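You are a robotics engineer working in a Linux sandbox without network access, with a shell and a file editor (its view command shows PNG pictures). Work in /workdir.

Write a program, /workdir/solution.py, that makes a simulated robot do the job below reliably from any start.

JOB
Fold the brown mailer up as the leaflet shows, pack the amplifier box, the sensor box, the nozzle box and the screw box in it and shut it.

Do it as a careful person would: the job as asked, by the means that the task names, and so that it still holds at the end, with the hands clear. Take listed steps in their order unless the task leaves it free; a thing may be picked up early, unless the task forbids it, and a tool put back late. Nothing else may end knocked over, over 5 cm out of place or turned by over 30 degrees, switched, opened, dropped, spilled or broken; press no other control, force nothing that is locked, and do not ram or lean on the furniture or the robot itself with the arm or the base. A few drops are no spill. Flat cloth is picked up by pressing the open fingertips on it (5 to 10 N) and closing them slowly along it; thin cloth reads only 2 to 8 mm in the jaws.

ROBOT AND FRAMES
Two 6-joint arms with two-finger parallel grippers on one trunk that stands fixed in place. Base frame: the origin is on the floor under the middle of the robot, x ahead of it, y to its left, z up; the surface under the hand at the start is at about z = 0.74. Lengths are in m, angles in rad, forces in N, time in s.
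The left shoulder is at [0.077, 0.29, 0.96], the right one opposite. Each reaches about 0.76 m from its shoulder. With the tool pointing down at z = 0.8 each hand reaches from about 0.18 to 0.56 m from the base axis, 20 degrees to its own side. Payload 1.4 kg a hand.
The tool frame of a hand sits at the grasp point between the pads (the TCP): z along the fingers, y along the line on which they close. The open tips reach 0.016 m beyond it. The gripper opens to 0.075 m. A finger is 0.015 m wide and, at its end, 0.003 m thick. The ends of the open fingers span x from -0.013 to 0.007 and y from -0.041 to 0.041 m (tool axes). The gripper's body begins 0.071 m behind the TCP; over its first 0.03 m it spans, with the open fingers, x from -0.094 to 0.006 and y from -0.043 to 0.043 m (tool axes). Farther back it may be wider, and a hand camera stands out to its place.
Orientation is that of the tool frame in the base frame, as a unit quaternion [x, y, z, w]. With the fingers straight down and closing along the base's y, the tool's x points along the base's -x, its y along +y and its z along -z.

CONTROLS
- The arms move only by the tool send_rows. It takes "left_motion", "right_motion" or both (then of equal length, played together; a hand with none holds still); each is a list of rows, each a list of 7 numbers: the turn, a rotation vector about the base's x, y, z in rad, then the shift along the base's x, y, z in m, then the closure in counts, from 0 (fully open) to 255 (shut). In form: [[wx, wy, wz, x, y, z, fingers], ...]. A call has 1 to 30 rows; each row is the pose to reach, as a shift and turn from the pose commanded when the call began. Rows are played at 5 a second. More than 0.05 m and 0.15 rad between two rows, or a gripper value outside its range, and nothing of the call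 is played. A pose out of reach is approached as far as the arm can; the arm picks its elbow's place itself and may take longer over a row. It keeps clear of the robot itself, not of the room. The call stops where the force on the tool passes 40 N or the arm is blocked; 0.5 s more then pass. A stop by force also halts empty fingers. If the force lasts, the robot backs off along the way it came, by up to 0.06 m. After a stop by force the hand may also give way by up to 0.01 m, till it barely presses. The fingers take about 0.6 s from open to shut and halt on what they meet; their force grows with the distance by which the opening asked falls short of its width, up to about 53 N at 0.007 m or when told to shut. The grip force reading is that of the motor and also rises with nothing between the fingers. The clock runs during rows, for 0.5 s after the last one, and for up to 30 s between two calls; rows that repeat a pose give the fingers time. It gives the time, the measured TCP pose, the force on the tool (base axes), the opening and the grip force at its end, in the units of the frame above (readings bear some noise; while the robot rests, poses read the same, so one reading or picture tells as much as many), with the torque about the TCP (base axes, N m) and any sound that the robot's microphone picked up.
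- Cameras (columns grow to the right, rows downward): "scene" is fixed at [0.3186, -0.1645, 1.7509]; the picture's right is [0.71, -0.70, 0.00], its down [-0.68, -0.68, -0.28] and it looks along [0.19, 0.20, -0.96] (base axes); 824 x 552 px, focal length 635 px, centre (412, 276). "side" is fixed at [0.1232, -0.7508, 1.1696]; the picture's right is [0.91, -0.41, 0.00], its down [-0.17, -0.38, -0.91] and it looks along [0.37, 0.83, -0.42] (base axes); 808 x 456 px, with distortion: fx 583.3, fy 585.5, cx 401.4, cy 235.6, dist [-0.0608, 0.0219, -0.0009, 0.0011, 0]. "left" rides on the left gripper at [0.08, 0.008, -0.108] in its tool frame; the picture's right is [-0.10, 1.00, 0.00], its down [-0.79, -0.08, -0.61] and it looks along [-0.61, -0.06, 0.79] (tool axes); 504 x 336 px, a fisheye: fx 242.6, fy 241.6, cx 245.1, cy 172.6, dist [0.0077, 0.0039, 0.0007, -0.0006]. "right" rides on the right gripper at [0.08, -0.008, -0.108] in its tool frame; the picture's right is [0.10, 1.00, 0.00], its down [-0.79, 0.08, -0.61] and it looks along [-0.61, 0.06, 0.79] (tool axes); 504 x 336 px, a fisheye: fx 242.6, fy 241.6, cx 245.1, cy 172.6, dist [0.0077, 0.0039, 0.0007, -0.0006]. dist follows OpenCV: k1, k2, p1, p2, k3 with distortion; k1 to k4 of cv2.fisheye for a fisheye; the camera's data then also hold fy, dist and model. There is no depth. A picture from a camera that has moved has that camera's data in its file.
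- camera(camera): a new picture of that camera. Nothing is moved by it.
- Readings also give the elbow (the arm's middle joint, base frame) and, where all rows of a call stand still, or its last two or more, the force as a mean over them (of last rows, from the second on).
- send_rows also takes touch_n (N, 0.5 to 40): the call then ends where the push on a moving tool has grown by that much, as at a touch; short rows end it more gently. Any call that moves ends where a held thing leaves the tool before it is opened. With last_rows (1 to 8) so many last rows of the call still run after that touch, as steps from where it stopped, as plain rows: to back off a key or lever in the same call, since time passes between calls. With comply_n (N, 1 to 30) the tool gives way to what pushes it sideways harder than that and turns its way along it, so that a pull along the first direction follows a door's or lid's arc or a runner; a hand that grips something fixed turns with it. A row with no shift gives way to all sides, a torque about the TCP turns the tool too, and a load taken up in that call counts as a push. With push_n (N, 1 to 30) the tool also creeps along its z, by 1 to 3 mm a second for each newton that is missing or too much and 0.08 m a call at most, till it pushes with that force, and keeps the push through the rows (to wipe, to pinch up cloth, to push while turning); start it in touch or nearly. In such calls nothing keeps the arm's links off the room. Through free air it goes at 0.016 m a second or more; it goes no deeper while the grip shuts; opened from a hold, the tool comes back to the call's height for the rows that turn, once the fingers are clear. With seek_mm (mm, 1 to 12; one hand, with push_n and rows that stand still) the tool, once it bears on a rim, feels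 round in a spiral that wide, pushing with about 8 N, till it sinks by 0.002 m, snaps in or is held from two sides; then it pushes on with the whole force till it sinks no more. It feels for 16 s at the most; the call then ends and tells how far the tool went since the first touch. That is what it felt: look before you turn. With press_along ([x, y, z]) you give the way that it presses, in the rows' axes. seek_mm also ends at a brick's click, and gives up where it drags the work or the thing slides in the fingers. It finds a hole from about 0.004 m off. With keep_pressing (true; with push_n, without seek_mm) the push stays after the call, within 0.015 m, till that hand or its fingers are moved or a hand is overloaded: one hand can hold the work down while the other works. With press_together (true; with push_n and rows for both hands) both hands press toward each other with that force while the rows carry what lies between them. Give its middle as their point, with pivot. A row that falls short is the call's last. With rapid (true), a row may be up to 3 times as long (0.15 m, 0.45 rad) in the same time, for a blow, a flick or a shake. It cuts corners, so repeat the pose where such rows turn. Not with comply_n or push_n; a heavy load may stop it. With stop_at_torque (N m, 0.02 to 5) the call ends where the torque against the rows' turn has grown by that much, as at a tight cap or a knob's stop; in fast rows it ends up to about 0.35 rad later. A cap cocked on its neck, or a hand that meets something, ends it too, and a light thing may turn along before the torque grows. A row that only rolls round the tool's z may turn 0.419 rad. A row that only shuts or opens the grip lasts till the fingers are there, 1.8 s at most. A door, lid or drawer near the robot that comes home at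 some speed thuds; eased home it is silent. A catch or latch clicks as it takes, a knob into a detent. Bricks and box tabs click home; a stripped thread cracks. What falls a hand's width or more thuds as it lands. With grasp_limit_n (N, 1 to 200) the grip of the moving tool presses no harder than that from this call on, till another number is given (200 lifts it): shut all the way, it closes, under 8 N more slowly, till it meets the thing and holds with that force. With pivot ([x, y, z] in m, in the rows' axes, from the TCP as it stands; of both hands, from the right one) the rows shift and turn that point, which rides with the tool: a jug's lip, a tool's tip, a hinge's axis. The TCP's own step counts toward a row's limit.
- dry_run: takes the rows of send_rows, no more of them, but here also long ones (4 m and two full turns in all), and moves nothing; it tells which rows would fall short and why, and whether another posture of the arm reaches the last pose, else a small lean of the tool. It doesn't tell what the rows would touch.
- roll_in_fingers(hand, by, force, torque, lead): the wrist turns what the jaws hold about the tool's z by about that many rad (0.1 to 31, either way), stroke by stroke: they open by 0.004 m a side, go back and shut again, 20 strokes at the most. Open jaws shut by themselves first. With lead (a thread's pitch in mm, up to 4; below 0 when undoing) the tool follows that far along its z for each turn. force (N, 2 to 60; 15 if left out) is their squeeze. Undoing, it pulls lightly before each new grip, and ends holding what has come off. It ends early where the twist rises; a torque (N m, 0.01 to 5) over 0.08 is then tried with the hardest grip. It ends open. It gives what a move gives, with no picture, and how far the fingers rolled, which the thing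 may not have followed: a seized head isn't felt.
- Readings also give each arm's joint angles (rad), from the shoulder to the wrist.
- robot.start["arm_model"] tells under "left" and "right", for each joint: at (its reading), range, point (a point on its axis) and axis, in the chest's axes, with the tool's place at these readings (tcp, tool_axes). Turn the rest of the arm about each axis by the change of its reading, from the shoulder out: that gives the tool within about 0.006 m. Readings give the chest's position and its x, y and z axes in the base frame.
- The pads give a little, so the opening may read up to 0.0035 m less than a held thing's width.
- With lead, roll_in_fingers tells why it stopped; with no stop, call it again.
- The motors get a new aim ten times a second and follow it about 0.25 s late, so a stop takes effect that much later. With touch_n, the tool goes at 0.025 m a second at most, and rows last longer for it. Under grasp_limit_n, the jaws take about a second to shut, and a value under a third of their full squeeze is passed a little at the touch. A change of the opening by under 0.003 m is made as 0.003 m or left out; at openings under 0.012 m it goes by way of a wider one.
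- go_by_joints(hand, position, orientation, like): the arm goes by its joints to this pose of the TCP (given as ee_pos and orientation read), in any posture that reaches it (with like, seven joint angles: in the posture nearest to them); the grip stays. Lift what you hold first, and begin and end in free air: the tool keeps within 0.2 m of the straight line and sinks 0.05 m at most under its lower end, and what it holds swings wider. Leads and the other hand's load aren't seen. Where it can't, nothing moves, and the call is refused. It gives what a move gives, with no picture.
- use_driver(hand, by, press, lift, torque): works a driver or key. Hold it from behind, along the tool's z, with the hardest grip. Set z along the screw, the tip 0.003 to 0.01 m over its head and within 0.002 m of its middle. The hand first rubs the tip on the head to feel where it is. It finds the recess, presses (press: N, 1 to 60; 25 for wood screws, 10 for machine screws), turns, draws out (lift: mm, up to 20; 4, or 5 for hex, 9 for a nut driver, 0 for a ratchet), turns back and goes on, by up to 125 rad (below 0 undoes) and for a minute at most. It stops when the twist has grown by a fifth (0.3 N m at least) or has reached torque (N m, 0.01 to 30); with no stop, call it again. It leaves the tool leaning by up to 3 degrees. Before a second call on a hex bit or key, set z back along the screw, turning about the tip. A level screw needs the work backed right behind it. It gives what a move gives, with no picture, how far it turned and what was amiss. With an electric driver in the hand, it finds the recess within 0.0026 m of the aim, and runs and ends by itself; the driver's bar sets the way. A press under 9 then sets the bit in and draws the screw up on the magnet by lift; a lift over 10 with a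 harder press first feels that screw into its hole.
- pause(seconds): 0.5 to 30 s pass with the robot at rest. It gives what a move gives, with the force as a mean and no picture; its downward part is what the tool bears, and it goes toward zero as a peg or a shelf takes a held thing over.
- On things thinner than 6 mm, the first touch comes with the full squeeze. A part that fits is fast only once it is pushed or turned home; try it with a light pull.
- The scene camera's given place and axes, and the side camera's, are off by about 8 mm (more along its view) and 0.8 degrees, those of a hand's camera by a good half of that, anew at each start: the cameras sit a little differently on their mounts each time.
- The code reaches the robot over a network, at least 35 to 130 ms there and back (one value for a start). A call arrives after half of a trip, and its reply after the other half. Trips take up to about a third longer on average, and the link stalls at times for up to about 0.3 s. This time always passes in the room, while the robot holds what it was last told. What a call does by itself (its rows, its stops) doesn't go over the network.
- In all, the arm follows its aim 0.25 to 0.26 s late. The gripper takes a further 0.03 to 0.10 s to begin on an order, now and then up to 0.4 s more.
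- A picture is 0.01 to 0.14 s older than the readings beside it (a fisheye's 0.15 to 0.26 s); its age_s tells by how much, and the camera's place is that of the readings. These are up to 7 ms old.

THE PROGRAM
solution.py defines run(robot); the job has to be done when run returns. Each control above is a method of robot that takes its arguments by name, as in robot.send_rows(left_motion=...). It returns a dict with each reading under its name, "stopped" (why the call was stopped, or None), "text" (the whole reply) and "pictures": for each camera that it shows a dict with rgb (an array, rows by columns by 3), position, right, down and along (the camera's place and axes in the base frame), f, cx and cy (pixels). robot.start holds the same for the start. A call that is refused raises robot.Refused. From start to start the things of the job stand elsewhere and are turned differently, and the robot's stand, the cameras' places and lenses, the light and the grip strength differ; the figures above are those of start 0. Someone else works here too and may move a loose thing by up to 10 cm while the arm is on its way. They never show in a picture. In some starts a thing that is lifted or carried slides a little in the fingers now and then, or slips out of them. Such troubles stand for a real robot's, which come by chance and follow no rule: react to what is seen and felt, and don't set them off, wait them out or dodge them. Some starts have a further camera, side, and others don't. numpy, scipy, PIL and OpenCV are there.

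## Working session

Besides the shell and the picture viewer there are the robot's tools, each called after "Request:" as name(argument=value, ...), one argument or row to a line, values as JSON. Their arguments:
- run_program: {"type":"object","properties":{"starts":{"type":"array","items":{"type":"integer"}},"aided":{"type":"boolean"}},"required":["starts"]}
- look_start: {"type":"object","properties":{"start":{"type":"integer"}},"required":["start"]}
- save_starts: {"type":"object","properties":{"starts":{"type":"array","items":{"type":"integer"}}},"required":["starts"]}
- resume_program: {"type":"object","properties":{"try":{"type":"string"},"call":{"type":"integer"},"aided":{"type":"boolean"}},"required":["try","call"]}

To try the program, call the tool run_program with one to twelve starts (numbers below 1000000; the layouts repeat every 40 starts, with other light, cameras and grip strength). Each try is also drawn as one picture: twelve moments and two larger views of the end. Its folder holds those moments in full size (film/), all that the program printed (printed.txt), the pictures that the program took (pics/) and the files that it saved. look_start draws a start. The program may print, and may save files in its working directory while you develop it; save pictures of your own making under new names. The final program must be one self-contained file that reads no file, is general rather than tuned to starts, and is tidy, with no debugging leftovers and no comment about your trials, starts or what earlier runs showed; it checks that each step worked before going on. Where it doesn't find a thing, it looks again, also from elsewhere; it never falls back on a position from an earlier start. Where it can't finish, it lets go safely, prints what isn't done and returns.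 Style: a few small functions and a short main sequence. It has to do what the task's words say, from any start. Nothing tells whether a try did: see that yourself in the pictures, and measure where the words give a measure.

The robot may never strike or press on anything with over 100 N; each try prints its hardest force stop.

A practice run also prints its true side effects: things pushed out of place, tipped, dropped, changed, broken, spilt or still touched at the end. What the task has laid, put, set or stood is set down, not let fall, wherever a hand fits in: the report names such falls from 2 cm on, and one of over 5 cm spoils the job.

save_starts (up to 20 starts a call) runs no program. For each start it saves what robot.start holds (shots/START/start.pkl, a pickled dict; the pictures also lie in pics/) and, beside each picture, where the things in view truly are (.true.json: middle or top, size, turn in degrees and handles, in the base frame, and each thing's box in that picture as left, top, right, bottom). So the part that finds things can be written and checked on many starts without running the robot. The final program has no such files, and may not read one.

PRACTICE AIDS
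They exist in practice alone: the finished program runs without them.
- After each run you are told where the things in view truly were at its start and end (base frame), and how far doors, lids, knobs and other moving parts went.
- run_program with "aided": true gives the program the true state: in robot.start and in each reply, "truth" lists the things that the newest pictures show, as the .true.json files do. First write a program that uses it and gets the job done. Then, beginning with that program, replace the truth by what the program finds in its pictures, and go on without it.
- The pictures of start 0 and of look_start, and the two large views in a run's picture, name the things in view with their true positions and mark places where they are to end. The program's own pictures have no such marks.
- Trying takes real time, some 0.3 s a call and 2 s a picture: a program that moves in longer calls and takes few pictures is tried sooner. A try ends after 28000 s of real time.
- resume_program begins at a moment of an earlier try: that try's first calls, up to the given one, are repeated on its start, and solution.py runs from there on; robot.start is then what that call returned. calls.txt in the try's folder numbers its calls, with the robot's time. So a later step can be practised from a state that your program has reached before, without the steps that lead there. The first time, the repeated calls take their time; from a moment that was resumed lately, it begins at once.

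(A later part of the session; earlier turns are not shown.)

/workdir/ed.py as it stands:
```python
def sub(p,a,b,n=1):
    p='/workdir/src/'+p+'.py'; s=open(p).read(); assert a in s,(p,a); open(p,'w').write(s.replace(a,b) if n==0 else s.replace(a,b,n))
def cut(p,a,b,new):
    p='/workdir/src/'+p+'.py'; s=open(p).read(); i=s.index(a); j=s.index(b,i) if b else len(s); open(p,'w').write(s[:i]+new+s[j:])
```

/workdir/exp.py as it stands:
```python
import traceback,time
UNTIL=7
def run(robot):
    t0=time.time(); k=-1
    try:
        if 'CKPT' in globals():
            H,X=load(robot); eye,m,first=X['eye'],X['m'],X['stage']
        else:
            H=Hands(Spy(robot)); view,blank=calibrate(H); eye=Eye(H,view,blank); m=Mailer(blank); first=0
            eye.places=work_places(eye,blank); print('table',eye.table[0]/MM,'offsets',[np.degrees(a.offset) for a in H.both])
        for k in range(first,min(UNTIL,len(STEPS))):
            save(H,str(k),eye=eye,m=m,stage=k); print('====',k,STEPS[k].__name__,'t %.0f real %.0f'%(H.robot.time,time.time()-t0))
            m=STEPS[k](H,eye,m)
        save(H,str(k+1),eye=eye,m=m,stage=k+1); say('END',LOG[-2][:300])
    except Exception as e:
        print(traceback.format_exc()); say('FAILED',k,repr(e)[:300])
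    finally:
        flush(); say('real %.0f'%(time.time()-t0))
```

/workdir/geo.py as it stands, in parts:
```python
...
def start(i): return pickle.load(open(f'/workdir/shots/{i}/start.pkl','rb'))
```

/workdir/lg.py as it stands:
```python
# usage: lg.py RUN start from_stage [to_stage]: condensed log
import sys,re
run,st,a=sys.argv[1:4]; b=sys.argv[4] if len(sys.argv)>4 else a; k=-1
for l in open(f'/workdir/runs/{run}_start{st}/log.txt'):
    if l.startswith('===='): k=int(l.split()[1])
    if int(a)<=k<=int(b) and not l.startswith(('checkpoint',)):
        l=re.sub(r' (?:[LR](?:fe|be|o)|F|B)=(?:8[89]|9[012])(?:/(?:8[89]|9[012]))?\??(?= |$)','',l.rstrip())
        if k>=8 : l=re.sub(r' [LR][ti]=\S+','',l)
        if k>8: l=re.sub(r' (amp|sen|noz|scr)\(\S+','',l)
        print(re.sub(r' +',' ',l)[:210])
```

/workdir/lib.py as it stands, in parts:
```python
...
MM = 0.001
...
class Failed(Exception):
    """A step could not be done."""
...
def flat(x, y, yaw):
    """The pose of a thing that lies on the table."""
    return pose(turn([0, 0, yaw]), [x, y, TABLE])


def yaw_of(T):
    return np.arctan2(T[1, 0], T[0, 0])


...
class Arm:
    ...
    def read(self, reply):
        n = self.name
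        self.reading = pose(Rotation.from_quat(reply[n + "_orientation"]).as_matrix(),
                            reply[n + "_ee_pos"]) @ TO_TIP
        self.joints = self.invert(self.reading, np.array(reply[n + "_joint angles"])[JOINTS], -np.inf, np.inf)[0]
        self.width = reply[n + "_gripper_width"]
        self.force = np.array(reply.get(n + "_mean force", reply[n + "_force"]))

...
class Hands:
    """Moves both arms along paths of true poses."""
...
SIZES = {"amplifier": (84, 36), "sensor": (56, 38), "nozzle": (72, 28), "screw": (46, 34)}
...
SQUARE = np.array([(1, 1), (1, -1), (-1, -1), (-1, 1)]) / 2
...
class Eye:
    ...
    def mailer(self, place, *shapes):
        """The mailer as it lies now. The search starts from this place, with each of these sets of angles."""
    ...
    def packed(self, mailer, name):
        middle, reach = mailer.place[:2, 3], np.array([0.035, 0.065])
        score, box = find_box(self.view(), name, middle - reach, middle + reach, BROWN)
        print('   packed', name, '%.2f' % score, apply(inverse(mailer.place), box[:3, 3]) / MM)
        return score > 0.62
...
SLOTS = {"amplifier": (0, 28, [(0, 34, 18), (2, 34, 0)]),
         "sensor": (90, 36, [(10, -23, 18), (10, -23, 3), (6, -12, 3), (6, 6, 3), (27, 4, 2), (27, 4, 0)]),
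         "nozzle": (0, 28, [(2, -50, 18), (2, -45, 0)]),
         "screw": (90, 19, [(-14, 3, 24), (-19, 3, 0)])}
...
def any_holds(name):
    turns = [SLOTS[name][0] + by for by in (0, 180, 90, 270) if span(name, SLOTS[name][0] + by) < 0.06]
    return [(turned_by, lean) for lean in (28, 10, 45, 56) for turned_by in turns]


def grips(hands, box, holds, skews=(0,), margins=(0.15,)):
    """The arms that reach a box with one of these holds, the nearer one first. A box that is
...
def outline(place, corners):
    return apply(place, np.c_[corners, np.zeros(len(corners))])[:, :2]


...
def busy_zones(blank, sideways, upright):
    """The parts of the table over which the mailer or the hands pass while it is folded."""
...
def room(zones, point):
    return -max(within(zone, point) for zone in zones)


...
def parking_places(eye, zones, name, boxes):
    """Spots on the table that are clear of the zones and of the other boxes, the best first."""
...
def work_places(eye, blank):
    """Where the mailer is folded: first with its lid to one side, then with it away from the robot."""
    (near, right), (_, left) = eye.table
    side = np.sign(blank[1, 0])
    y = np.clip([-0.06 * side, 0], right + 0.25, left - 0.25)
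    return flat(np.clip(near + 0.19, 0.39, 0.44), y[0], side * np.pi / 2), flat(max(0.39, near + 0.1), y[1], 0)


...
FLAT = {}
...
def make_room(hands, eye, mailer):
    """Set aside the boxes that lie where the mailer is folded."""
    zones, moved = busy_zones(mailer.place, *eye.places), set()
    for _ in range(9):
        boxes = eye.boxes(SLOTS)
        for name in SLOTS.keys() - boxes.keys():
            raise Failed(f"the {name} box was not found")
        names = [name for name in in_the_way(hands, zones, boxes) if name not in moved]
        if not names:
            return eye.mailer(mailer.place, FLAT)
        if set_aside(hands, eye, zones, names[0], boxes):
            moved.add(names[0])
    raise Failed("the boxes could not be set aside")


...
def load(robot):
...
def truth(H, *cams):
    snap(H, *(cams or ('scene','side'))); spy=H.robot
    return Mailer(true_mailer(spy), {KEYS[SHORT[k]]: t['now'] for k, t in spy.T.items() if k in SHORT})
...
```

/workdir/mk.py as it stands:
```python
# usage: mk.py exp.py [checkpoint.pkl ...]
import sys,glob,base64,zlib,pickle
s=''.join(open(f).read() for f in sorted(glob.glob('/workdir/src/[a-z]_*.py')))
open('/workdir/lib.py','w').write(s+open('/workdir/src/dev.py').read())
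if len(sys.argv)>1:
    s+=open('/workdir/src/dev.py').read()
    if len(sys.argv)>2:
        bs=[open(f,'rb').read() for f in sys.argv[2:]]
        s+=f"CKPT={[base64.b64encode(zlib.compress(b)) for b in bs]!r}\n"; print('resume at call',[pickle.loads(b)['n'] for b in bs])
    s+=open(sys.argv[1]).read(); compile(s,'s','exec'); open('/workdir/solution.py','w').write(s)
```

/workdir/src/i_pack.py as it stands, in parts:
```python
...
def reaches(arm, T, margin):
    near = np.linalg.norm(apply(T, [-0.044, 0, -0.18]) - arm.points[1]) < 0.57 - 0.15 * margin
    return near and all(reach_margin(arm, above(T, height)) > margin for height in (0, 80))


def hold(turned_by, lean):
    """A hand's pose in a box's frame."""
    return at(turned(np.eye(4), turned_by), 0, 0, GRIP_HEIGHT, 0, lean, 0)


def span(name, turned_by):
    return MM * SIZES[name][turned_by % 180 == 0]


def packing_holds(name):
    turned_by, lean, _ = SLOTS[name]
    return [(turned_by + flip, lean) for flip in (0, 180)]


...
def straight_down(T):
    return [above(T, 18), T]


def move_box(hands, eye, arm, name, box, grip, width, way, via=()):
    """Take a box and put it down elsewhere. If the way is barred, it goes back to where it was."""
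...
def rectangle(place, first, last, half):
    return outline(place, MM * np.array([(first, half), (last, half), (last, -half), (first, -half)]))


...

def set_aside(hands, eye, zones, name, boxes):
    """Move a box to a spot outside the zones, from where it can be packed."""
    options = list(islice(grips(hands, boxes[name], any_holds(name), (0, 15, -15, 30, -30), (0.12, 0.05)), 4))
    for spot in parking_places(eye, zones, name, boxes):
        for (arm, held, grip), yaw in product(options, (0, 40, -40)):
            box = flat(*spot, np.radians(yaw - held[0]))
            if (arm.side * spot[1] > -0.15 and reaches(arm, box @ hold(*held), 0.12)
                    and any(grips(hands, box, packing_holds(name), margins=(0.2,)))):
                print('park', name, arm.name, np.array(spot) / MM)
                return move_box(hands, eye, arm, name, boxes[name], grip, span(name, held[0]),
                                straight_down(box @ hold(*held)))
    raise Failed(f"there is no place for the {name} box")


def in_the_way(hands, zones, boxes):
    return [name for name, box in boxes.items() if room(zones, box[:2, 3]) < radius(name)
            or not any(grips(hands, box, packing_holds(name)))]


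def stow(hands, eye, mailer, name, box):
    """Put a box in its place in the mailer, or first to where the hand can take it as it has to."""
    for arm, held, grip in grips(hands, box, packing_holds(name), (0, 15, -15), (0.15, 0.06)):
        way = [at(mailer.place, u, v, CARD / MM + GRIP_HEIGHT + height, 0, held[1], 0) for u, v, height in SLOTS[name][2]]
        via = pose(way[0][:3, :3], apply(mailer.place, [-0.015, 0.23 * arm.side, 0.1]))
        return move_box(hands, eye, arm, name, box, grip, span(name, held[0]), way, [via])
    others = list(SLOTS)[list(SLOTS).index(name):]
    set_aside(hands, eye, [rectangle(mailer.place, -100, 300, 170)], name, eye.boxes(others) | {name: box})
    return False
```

View /workdir/v/m.png

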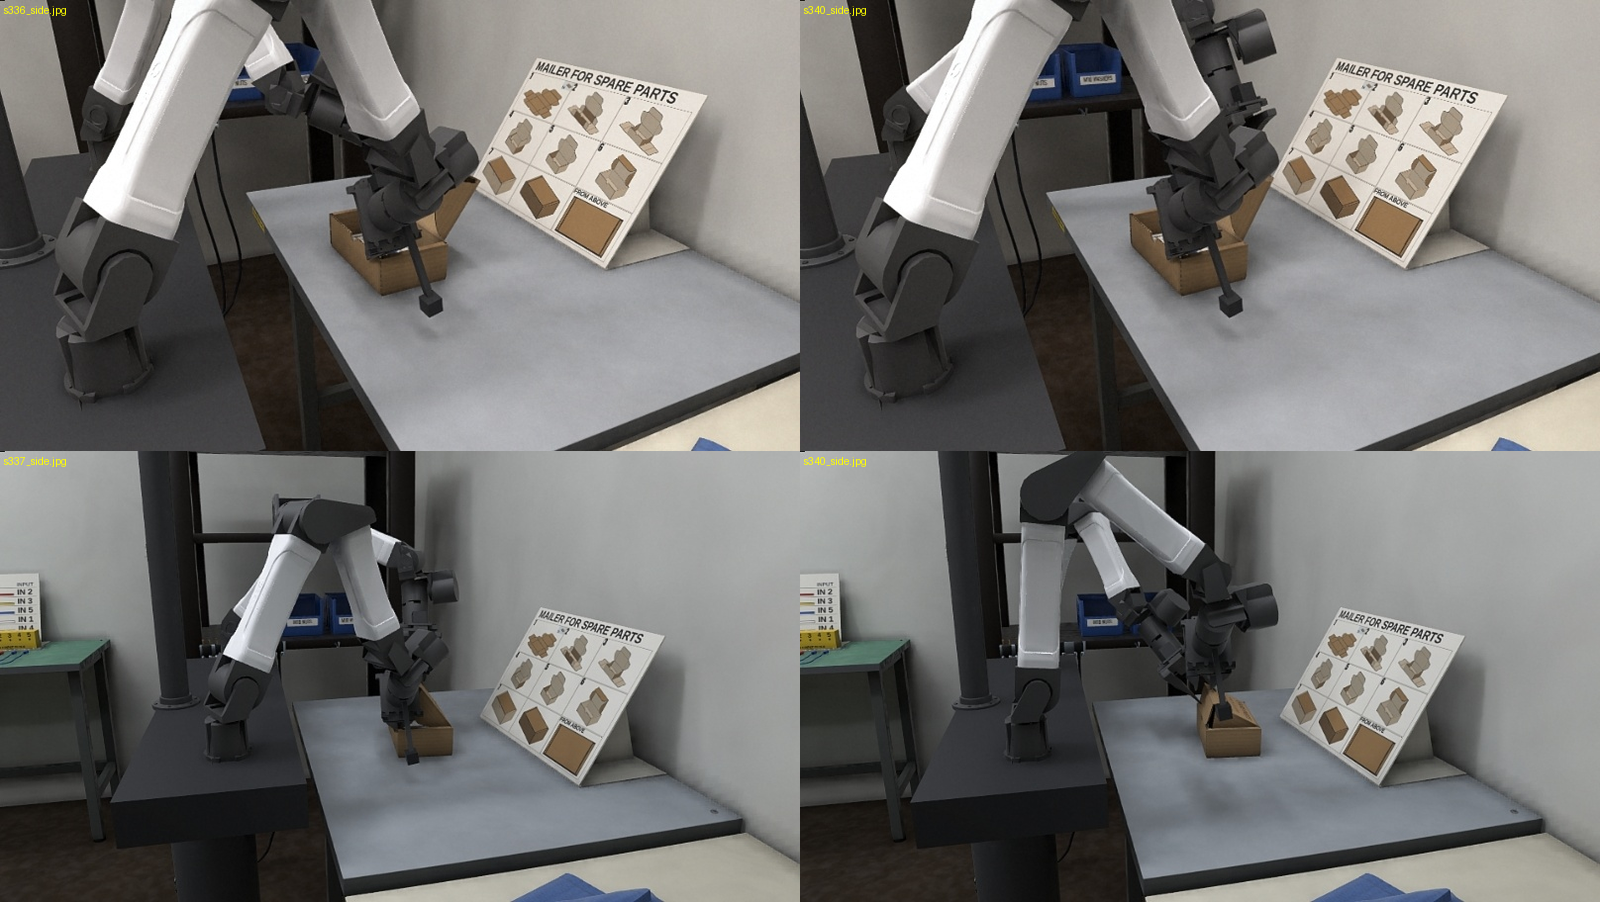

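```bash
cd /workdir; cat > t8.py <<'EOF'
from refit import *
import lib,time
print=say
TB=pickle.load(open('tables.pkl','rb'))
class E: pass
i=2
st=geo.start(i); T=geo.truth(i)
class R: start=st
H=Hands(R); b=T['brown mailer']; blank=flat(*b['centre'][:2],np.radians(b['yaw']+90))
e=E(); e.table=TB[i]; P=work_places(e,blank); zones=busy_zones(blank,*P)
boxes={n:flat(*T[n+' box']['centre'][:2],np.radians(T[n+' box']['yaw'])) for n in SLOTS if n+' box' in T}
print(e.table, blank[:2,3], np.degrees(yaw_of(blank)))
for n in boxes: print(n,boxes[n][:2,3]/MM,np.degrees(yaw_of(boxes[n])),room(zones,boxes[n][:2,3])/MM)
boxes['amplifier']=flat(.656,.256,0)
n='sensor'
print([(a.name,h) for a,h,g in islice(grips(H, boxes[n], any_holds(n), (0, 15, -15, 30, -30), (0.12, 0.05)), 8)])
print(np.array(parking_places(e,zones,n,boxes))[:30]/MM)
img=np.full((700,1000,3),255,np.uint8); px=lambda p:np.int32(np.c_[500-np.array(p)[:,1]/MM,850-np.array(p)[:,0]/MM])
for z in zones: cv2.polylines(img,[px(z)],True,(150,150,150))
lo,hi=e.table; cv2.polylines(img,[px([lo,(lo[0],hi[1]),hi,(hi[0],lo[1])])],True,(0,0,0))
for n,b in boxes.items(): cv2.polylines(img,[px(outline(b,SQUARE*SIZES[n]*MM))],True,(0,0,255),2)
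cv2.imwrite('v/m.png',img)
EOF
python3 t8.py
```

```text
(array([ 0.3, -0.5]), array([0.7, 0.3])) [ 0.5 -0.1] -22.0
amplifier [376. 179.] -29.999999999999996 -50.0
sensor [502. 184.] -179.0 -68.0
nozzle [ 515. -444.] 46.0 133.33041663476493
screw [ 642. -398.] -166.0 103.53309598314601
[('left', (90, 28)), ('left', (180, 28)), ('left', (90, 10)), ('left', (270, 10)), ('left', (180, 10)), ('left', (90, 45)), ('left', (180, 45)), ('left', (90, 56))]
[[756. 176.]
 [756. 196.]
 [756. 156.]
 [776. 176.]
 [776. 196.]
 [776. 156.]
 [776. 216.]
 [776. 236.]
 [776. 256.]
 [756. 216.]
 [796. 176.]
 [796. 196.]
 [796. 156.]
 [796. 216.]
 [796. 236.]
 [796. 256.]
 [816. 176.]
 [816. 196.]
 [816. 156.]
 [816. 216.]
 [816. 236.]
 [816. 256.]
 [836. 176.]
 [836. 196.]
 [836. 156.]
 [756. 136.]
 [836. 216.]
 [836. 236.]
 [836. 256.]
 [776. 136.]]
```

View /workdir/v/m.png

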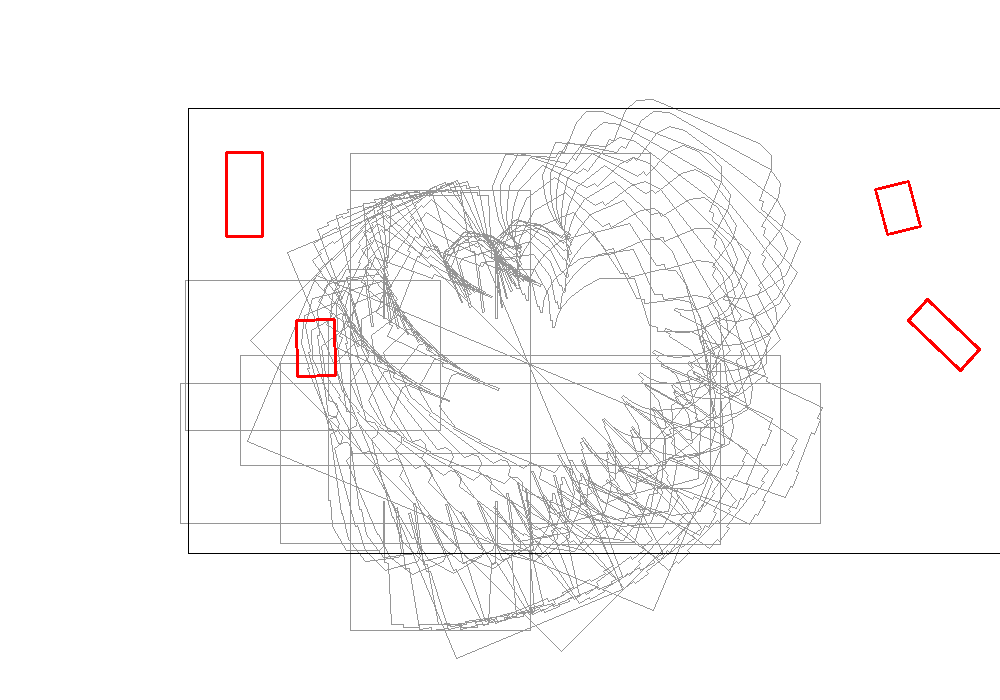

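```bash
cd /workdir; cat > /tmp/e.py <<'EOF'
from ed import *
cut('i_pack','def set_aside(','def in_the_way(','''def set_aside(hands, eye, name, box, spots):
    """Move a box to the first of these spots that the hand reaches and from where it can be packed."""
    options = list(islice(grips(hands, box, any_holds(name), (0, 15, -15, 30, -30), (0.12, 0.05)), 4))
    for spot, (arm, held, grip), yaw in product(spots, options, (0, 40, -40)):
        goal = flat(*spot, np.radians(yaw - held[0]))
        if (arm.side * spot[1] > -0.15 and reaches(arm, goal @ hold(*held), 0.12)
                and any(grips(hands, goal, packing_holds(name), margins=(0.2,)))):
            print('park', name, arm.name, np.array(spot) / MM)
            return move_box(hands, eye, arm, name, box, grip, span(name, held[0]), straight_down(goal @ hold(*held)))
    raise Failed(f"there is no place for the {name} box")


''')
sub('i_pack','''    others = list(SLOTS)[list(SLOTS).index(name):]
    set_aside(hands, eye, [rectangle(mailer.place, -100, 300, 170)], name, eye.boxes(others) | {name: box})
''','''    boxes = eye.boxes(list(SLOTS)[list(SLOTS).index(name):]) | {name: box}
    set_aside(hands, eye, name, box, parking_places(eye, [rectangle(mailer.place, -100, 300, 170)], name, boxes))
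''')
cut('k_main','''        names = [name for name in in_the_way''','''    raise Failed("the boxes could not''','''        names = [name for name in in_the_way(hands, zones, boxes) if name not in moved or room(zones, boxes[name][:2, 3]) < 0]
        if not names:
            return eye.mailer(mailer.place, FLAT)
        name, box = names[0], boxes[names[0]]
        for_other_hand = eye.places[1][0, 3] + 0.03, -0.08 * np.sign(box[1, 3])
        if set_aside(hands, eye, name, box, parking_places(eye, zones, name, boxes) + [for_other_hand]):
            moved.add(name)
''')
sub('k_main','for _ in range(9):','for _ in range(12):')
# pack 5 mm further right
print(open('src/i_pack.py').read()[:900])
EOF
python3 /tmp/e.py; sed -i 's/^UNTIL=.*/UNTIL=10/' exp.py; python3 mk.py exp.py; for s in 0 1 5 8; do python3 lg.py 085 $s 8 | grep SEE | tail -4 | sed 's/.*err//' | cut -c1-200; done
```

```text
# ---------------------------------------------------------------- the small boxes

# For each box: how it is turned in the hand, the hand's lean, and its way in as u, v and height in mm.
# On its way the sensor box pushes the amplifier box aside.
SLOTS = {"amplifier": (0, 28, [(0, 34, 18), (2, 34, 0)]),
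         "sensor": (90, 36, [(10, -23, 18), (10, -23, 3), (6, -12, 3), (6, 6, 3), (27, 4, 2), (27, 4, 0)]),
         "nozzle": (0, 28, [(2, -50, 18), (2, -45, 0)]),
         "screw": (90, 19, [(-14, 3, 24), (-19, 3, 0)])}
GRIP_HEIGHT = 3


def by_joints(arm, T, start=None):
    """Waypoints for a long way through free air, on which no joint winds up against its stop."""
    first, last = arm.solve(arm.goal if start is None else start)[0], arm.solve(T, arm.home)[0]
    ends = [arm.forward(q) for q in (first, last)]
    shares = np.linspace(0, 1, 2 + int(np.abs(last - first).max() / 0.3)
 [ 4.2 -16.3] -1.7 lid=-24/-25? amp(1,35,12,0,t0)
 [ 3.2 -16.6] -1.7 lid=-21/-25? amp(4,57,12,-5,t0) sen(29,1,12,88,t0)
 [ 4.3 -15.6] -1.7 lid=-25/-25? amp(4,57,12,-6,t0) sen(31,3,12,87,t0) noz(3,-47,12,0,t0)
 [ 4.3 -15.6] -1.7 lid=-25/-25? amp(4,57,12,-6,t0) sen(31,3,12,87,t0) noz(4,-51,12,4,t0) scr(-22,-2,12,-90,t0)
 [-1.4 -2.7] -1.5 lid=-23/-24? amp(7,37,12,-1,t0)
 [-1.6 -2.7] -0.8 lid=-23/-24? amp(8,59,12,-5,t0) sen(28,3,12,88,t0)
 [-0.7 -2.4] -1.5 lid=-23/-24? amp(10,60,12,-5,t0) sen(29,6,12,87,t0) noz(6,-46,12,0,t0)
 [-0.7 -2.4] -1.2 lid=-22/-24? amp(10,60,12,-5,t0) sen(29,6,12,87,t0) noz(6,-48,12,2,t0) scr(-17,-2,12,-89,t0)
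 [11.8 -4.3] -0.2 lid=-22/-25? amp(3,37,12,-1,t0)
 [11.8 -4.3] -0.4 lid=-23/-25? amp(8,62,12,-3,t0) sen(28,7,12,87,t0)
 [11.8 -4.1] -0.9 lid=-26/-25? amp(9,63,12,-4,t0) sen(27,6,12,87,t0) noz(5,-49,12,-1,t0)
 [11.8 -4.1] -0.9 lid=-21/-25? amp(9,63,12,-4,t0) sen(27,6,12,87,t0) noz(5,-49,12,0,t0) scr(-16,-1,12,89,t0)
 [-1.6 2.4] 0.9 lid=-22/-23? amp(5,59,12,-6,t0) sen(26,3,12,-90,t0)
 [-1.5 2.4] 0.7 lid=-22/-23? amp(5,60,12,-6,t0) sen(26,4,12,89,t0) noz(4,-48,12,-1,t0)
 [-1.5 2.4] 0.7 lid=-22/-23? amp(5,60,12,-6,t0) sen(26,4,12,89,t0) noz(4,-48,12,-1,t0)
 [-1.5 2.4] 0.7 lid=-22/-23? amp(5,59,12,-6,t0) sen(26,4,12,89,t0) noz(3,-50,12,2,t0) scr(-18,-3,12,-89,t0)
```

```bash
cd /workdir; cat > /tmp/e.py <<'EOF'
from ed import *
sub('i_pack','(6, -12, 3), (6, 6, 3), (27, 4, 2), (27, 4, 0)]','(12, -12, 3), (12, 2, 3), (27, 1, 2), (27, 1, 0)]')
sub('i_pack','[(2, -50, 18), (2, -45, 0)]','[(2, -51, 18), (2, -47, 0)]')
sub('i_pack','[(-14, 3, 24), (-19, 3, 0)]','[(-14, 0, 24), (-19, 0, 0)]')
EOF
python3 /tmp/e.py; python3 mk.py exp.py
```

```text
(no output)
```

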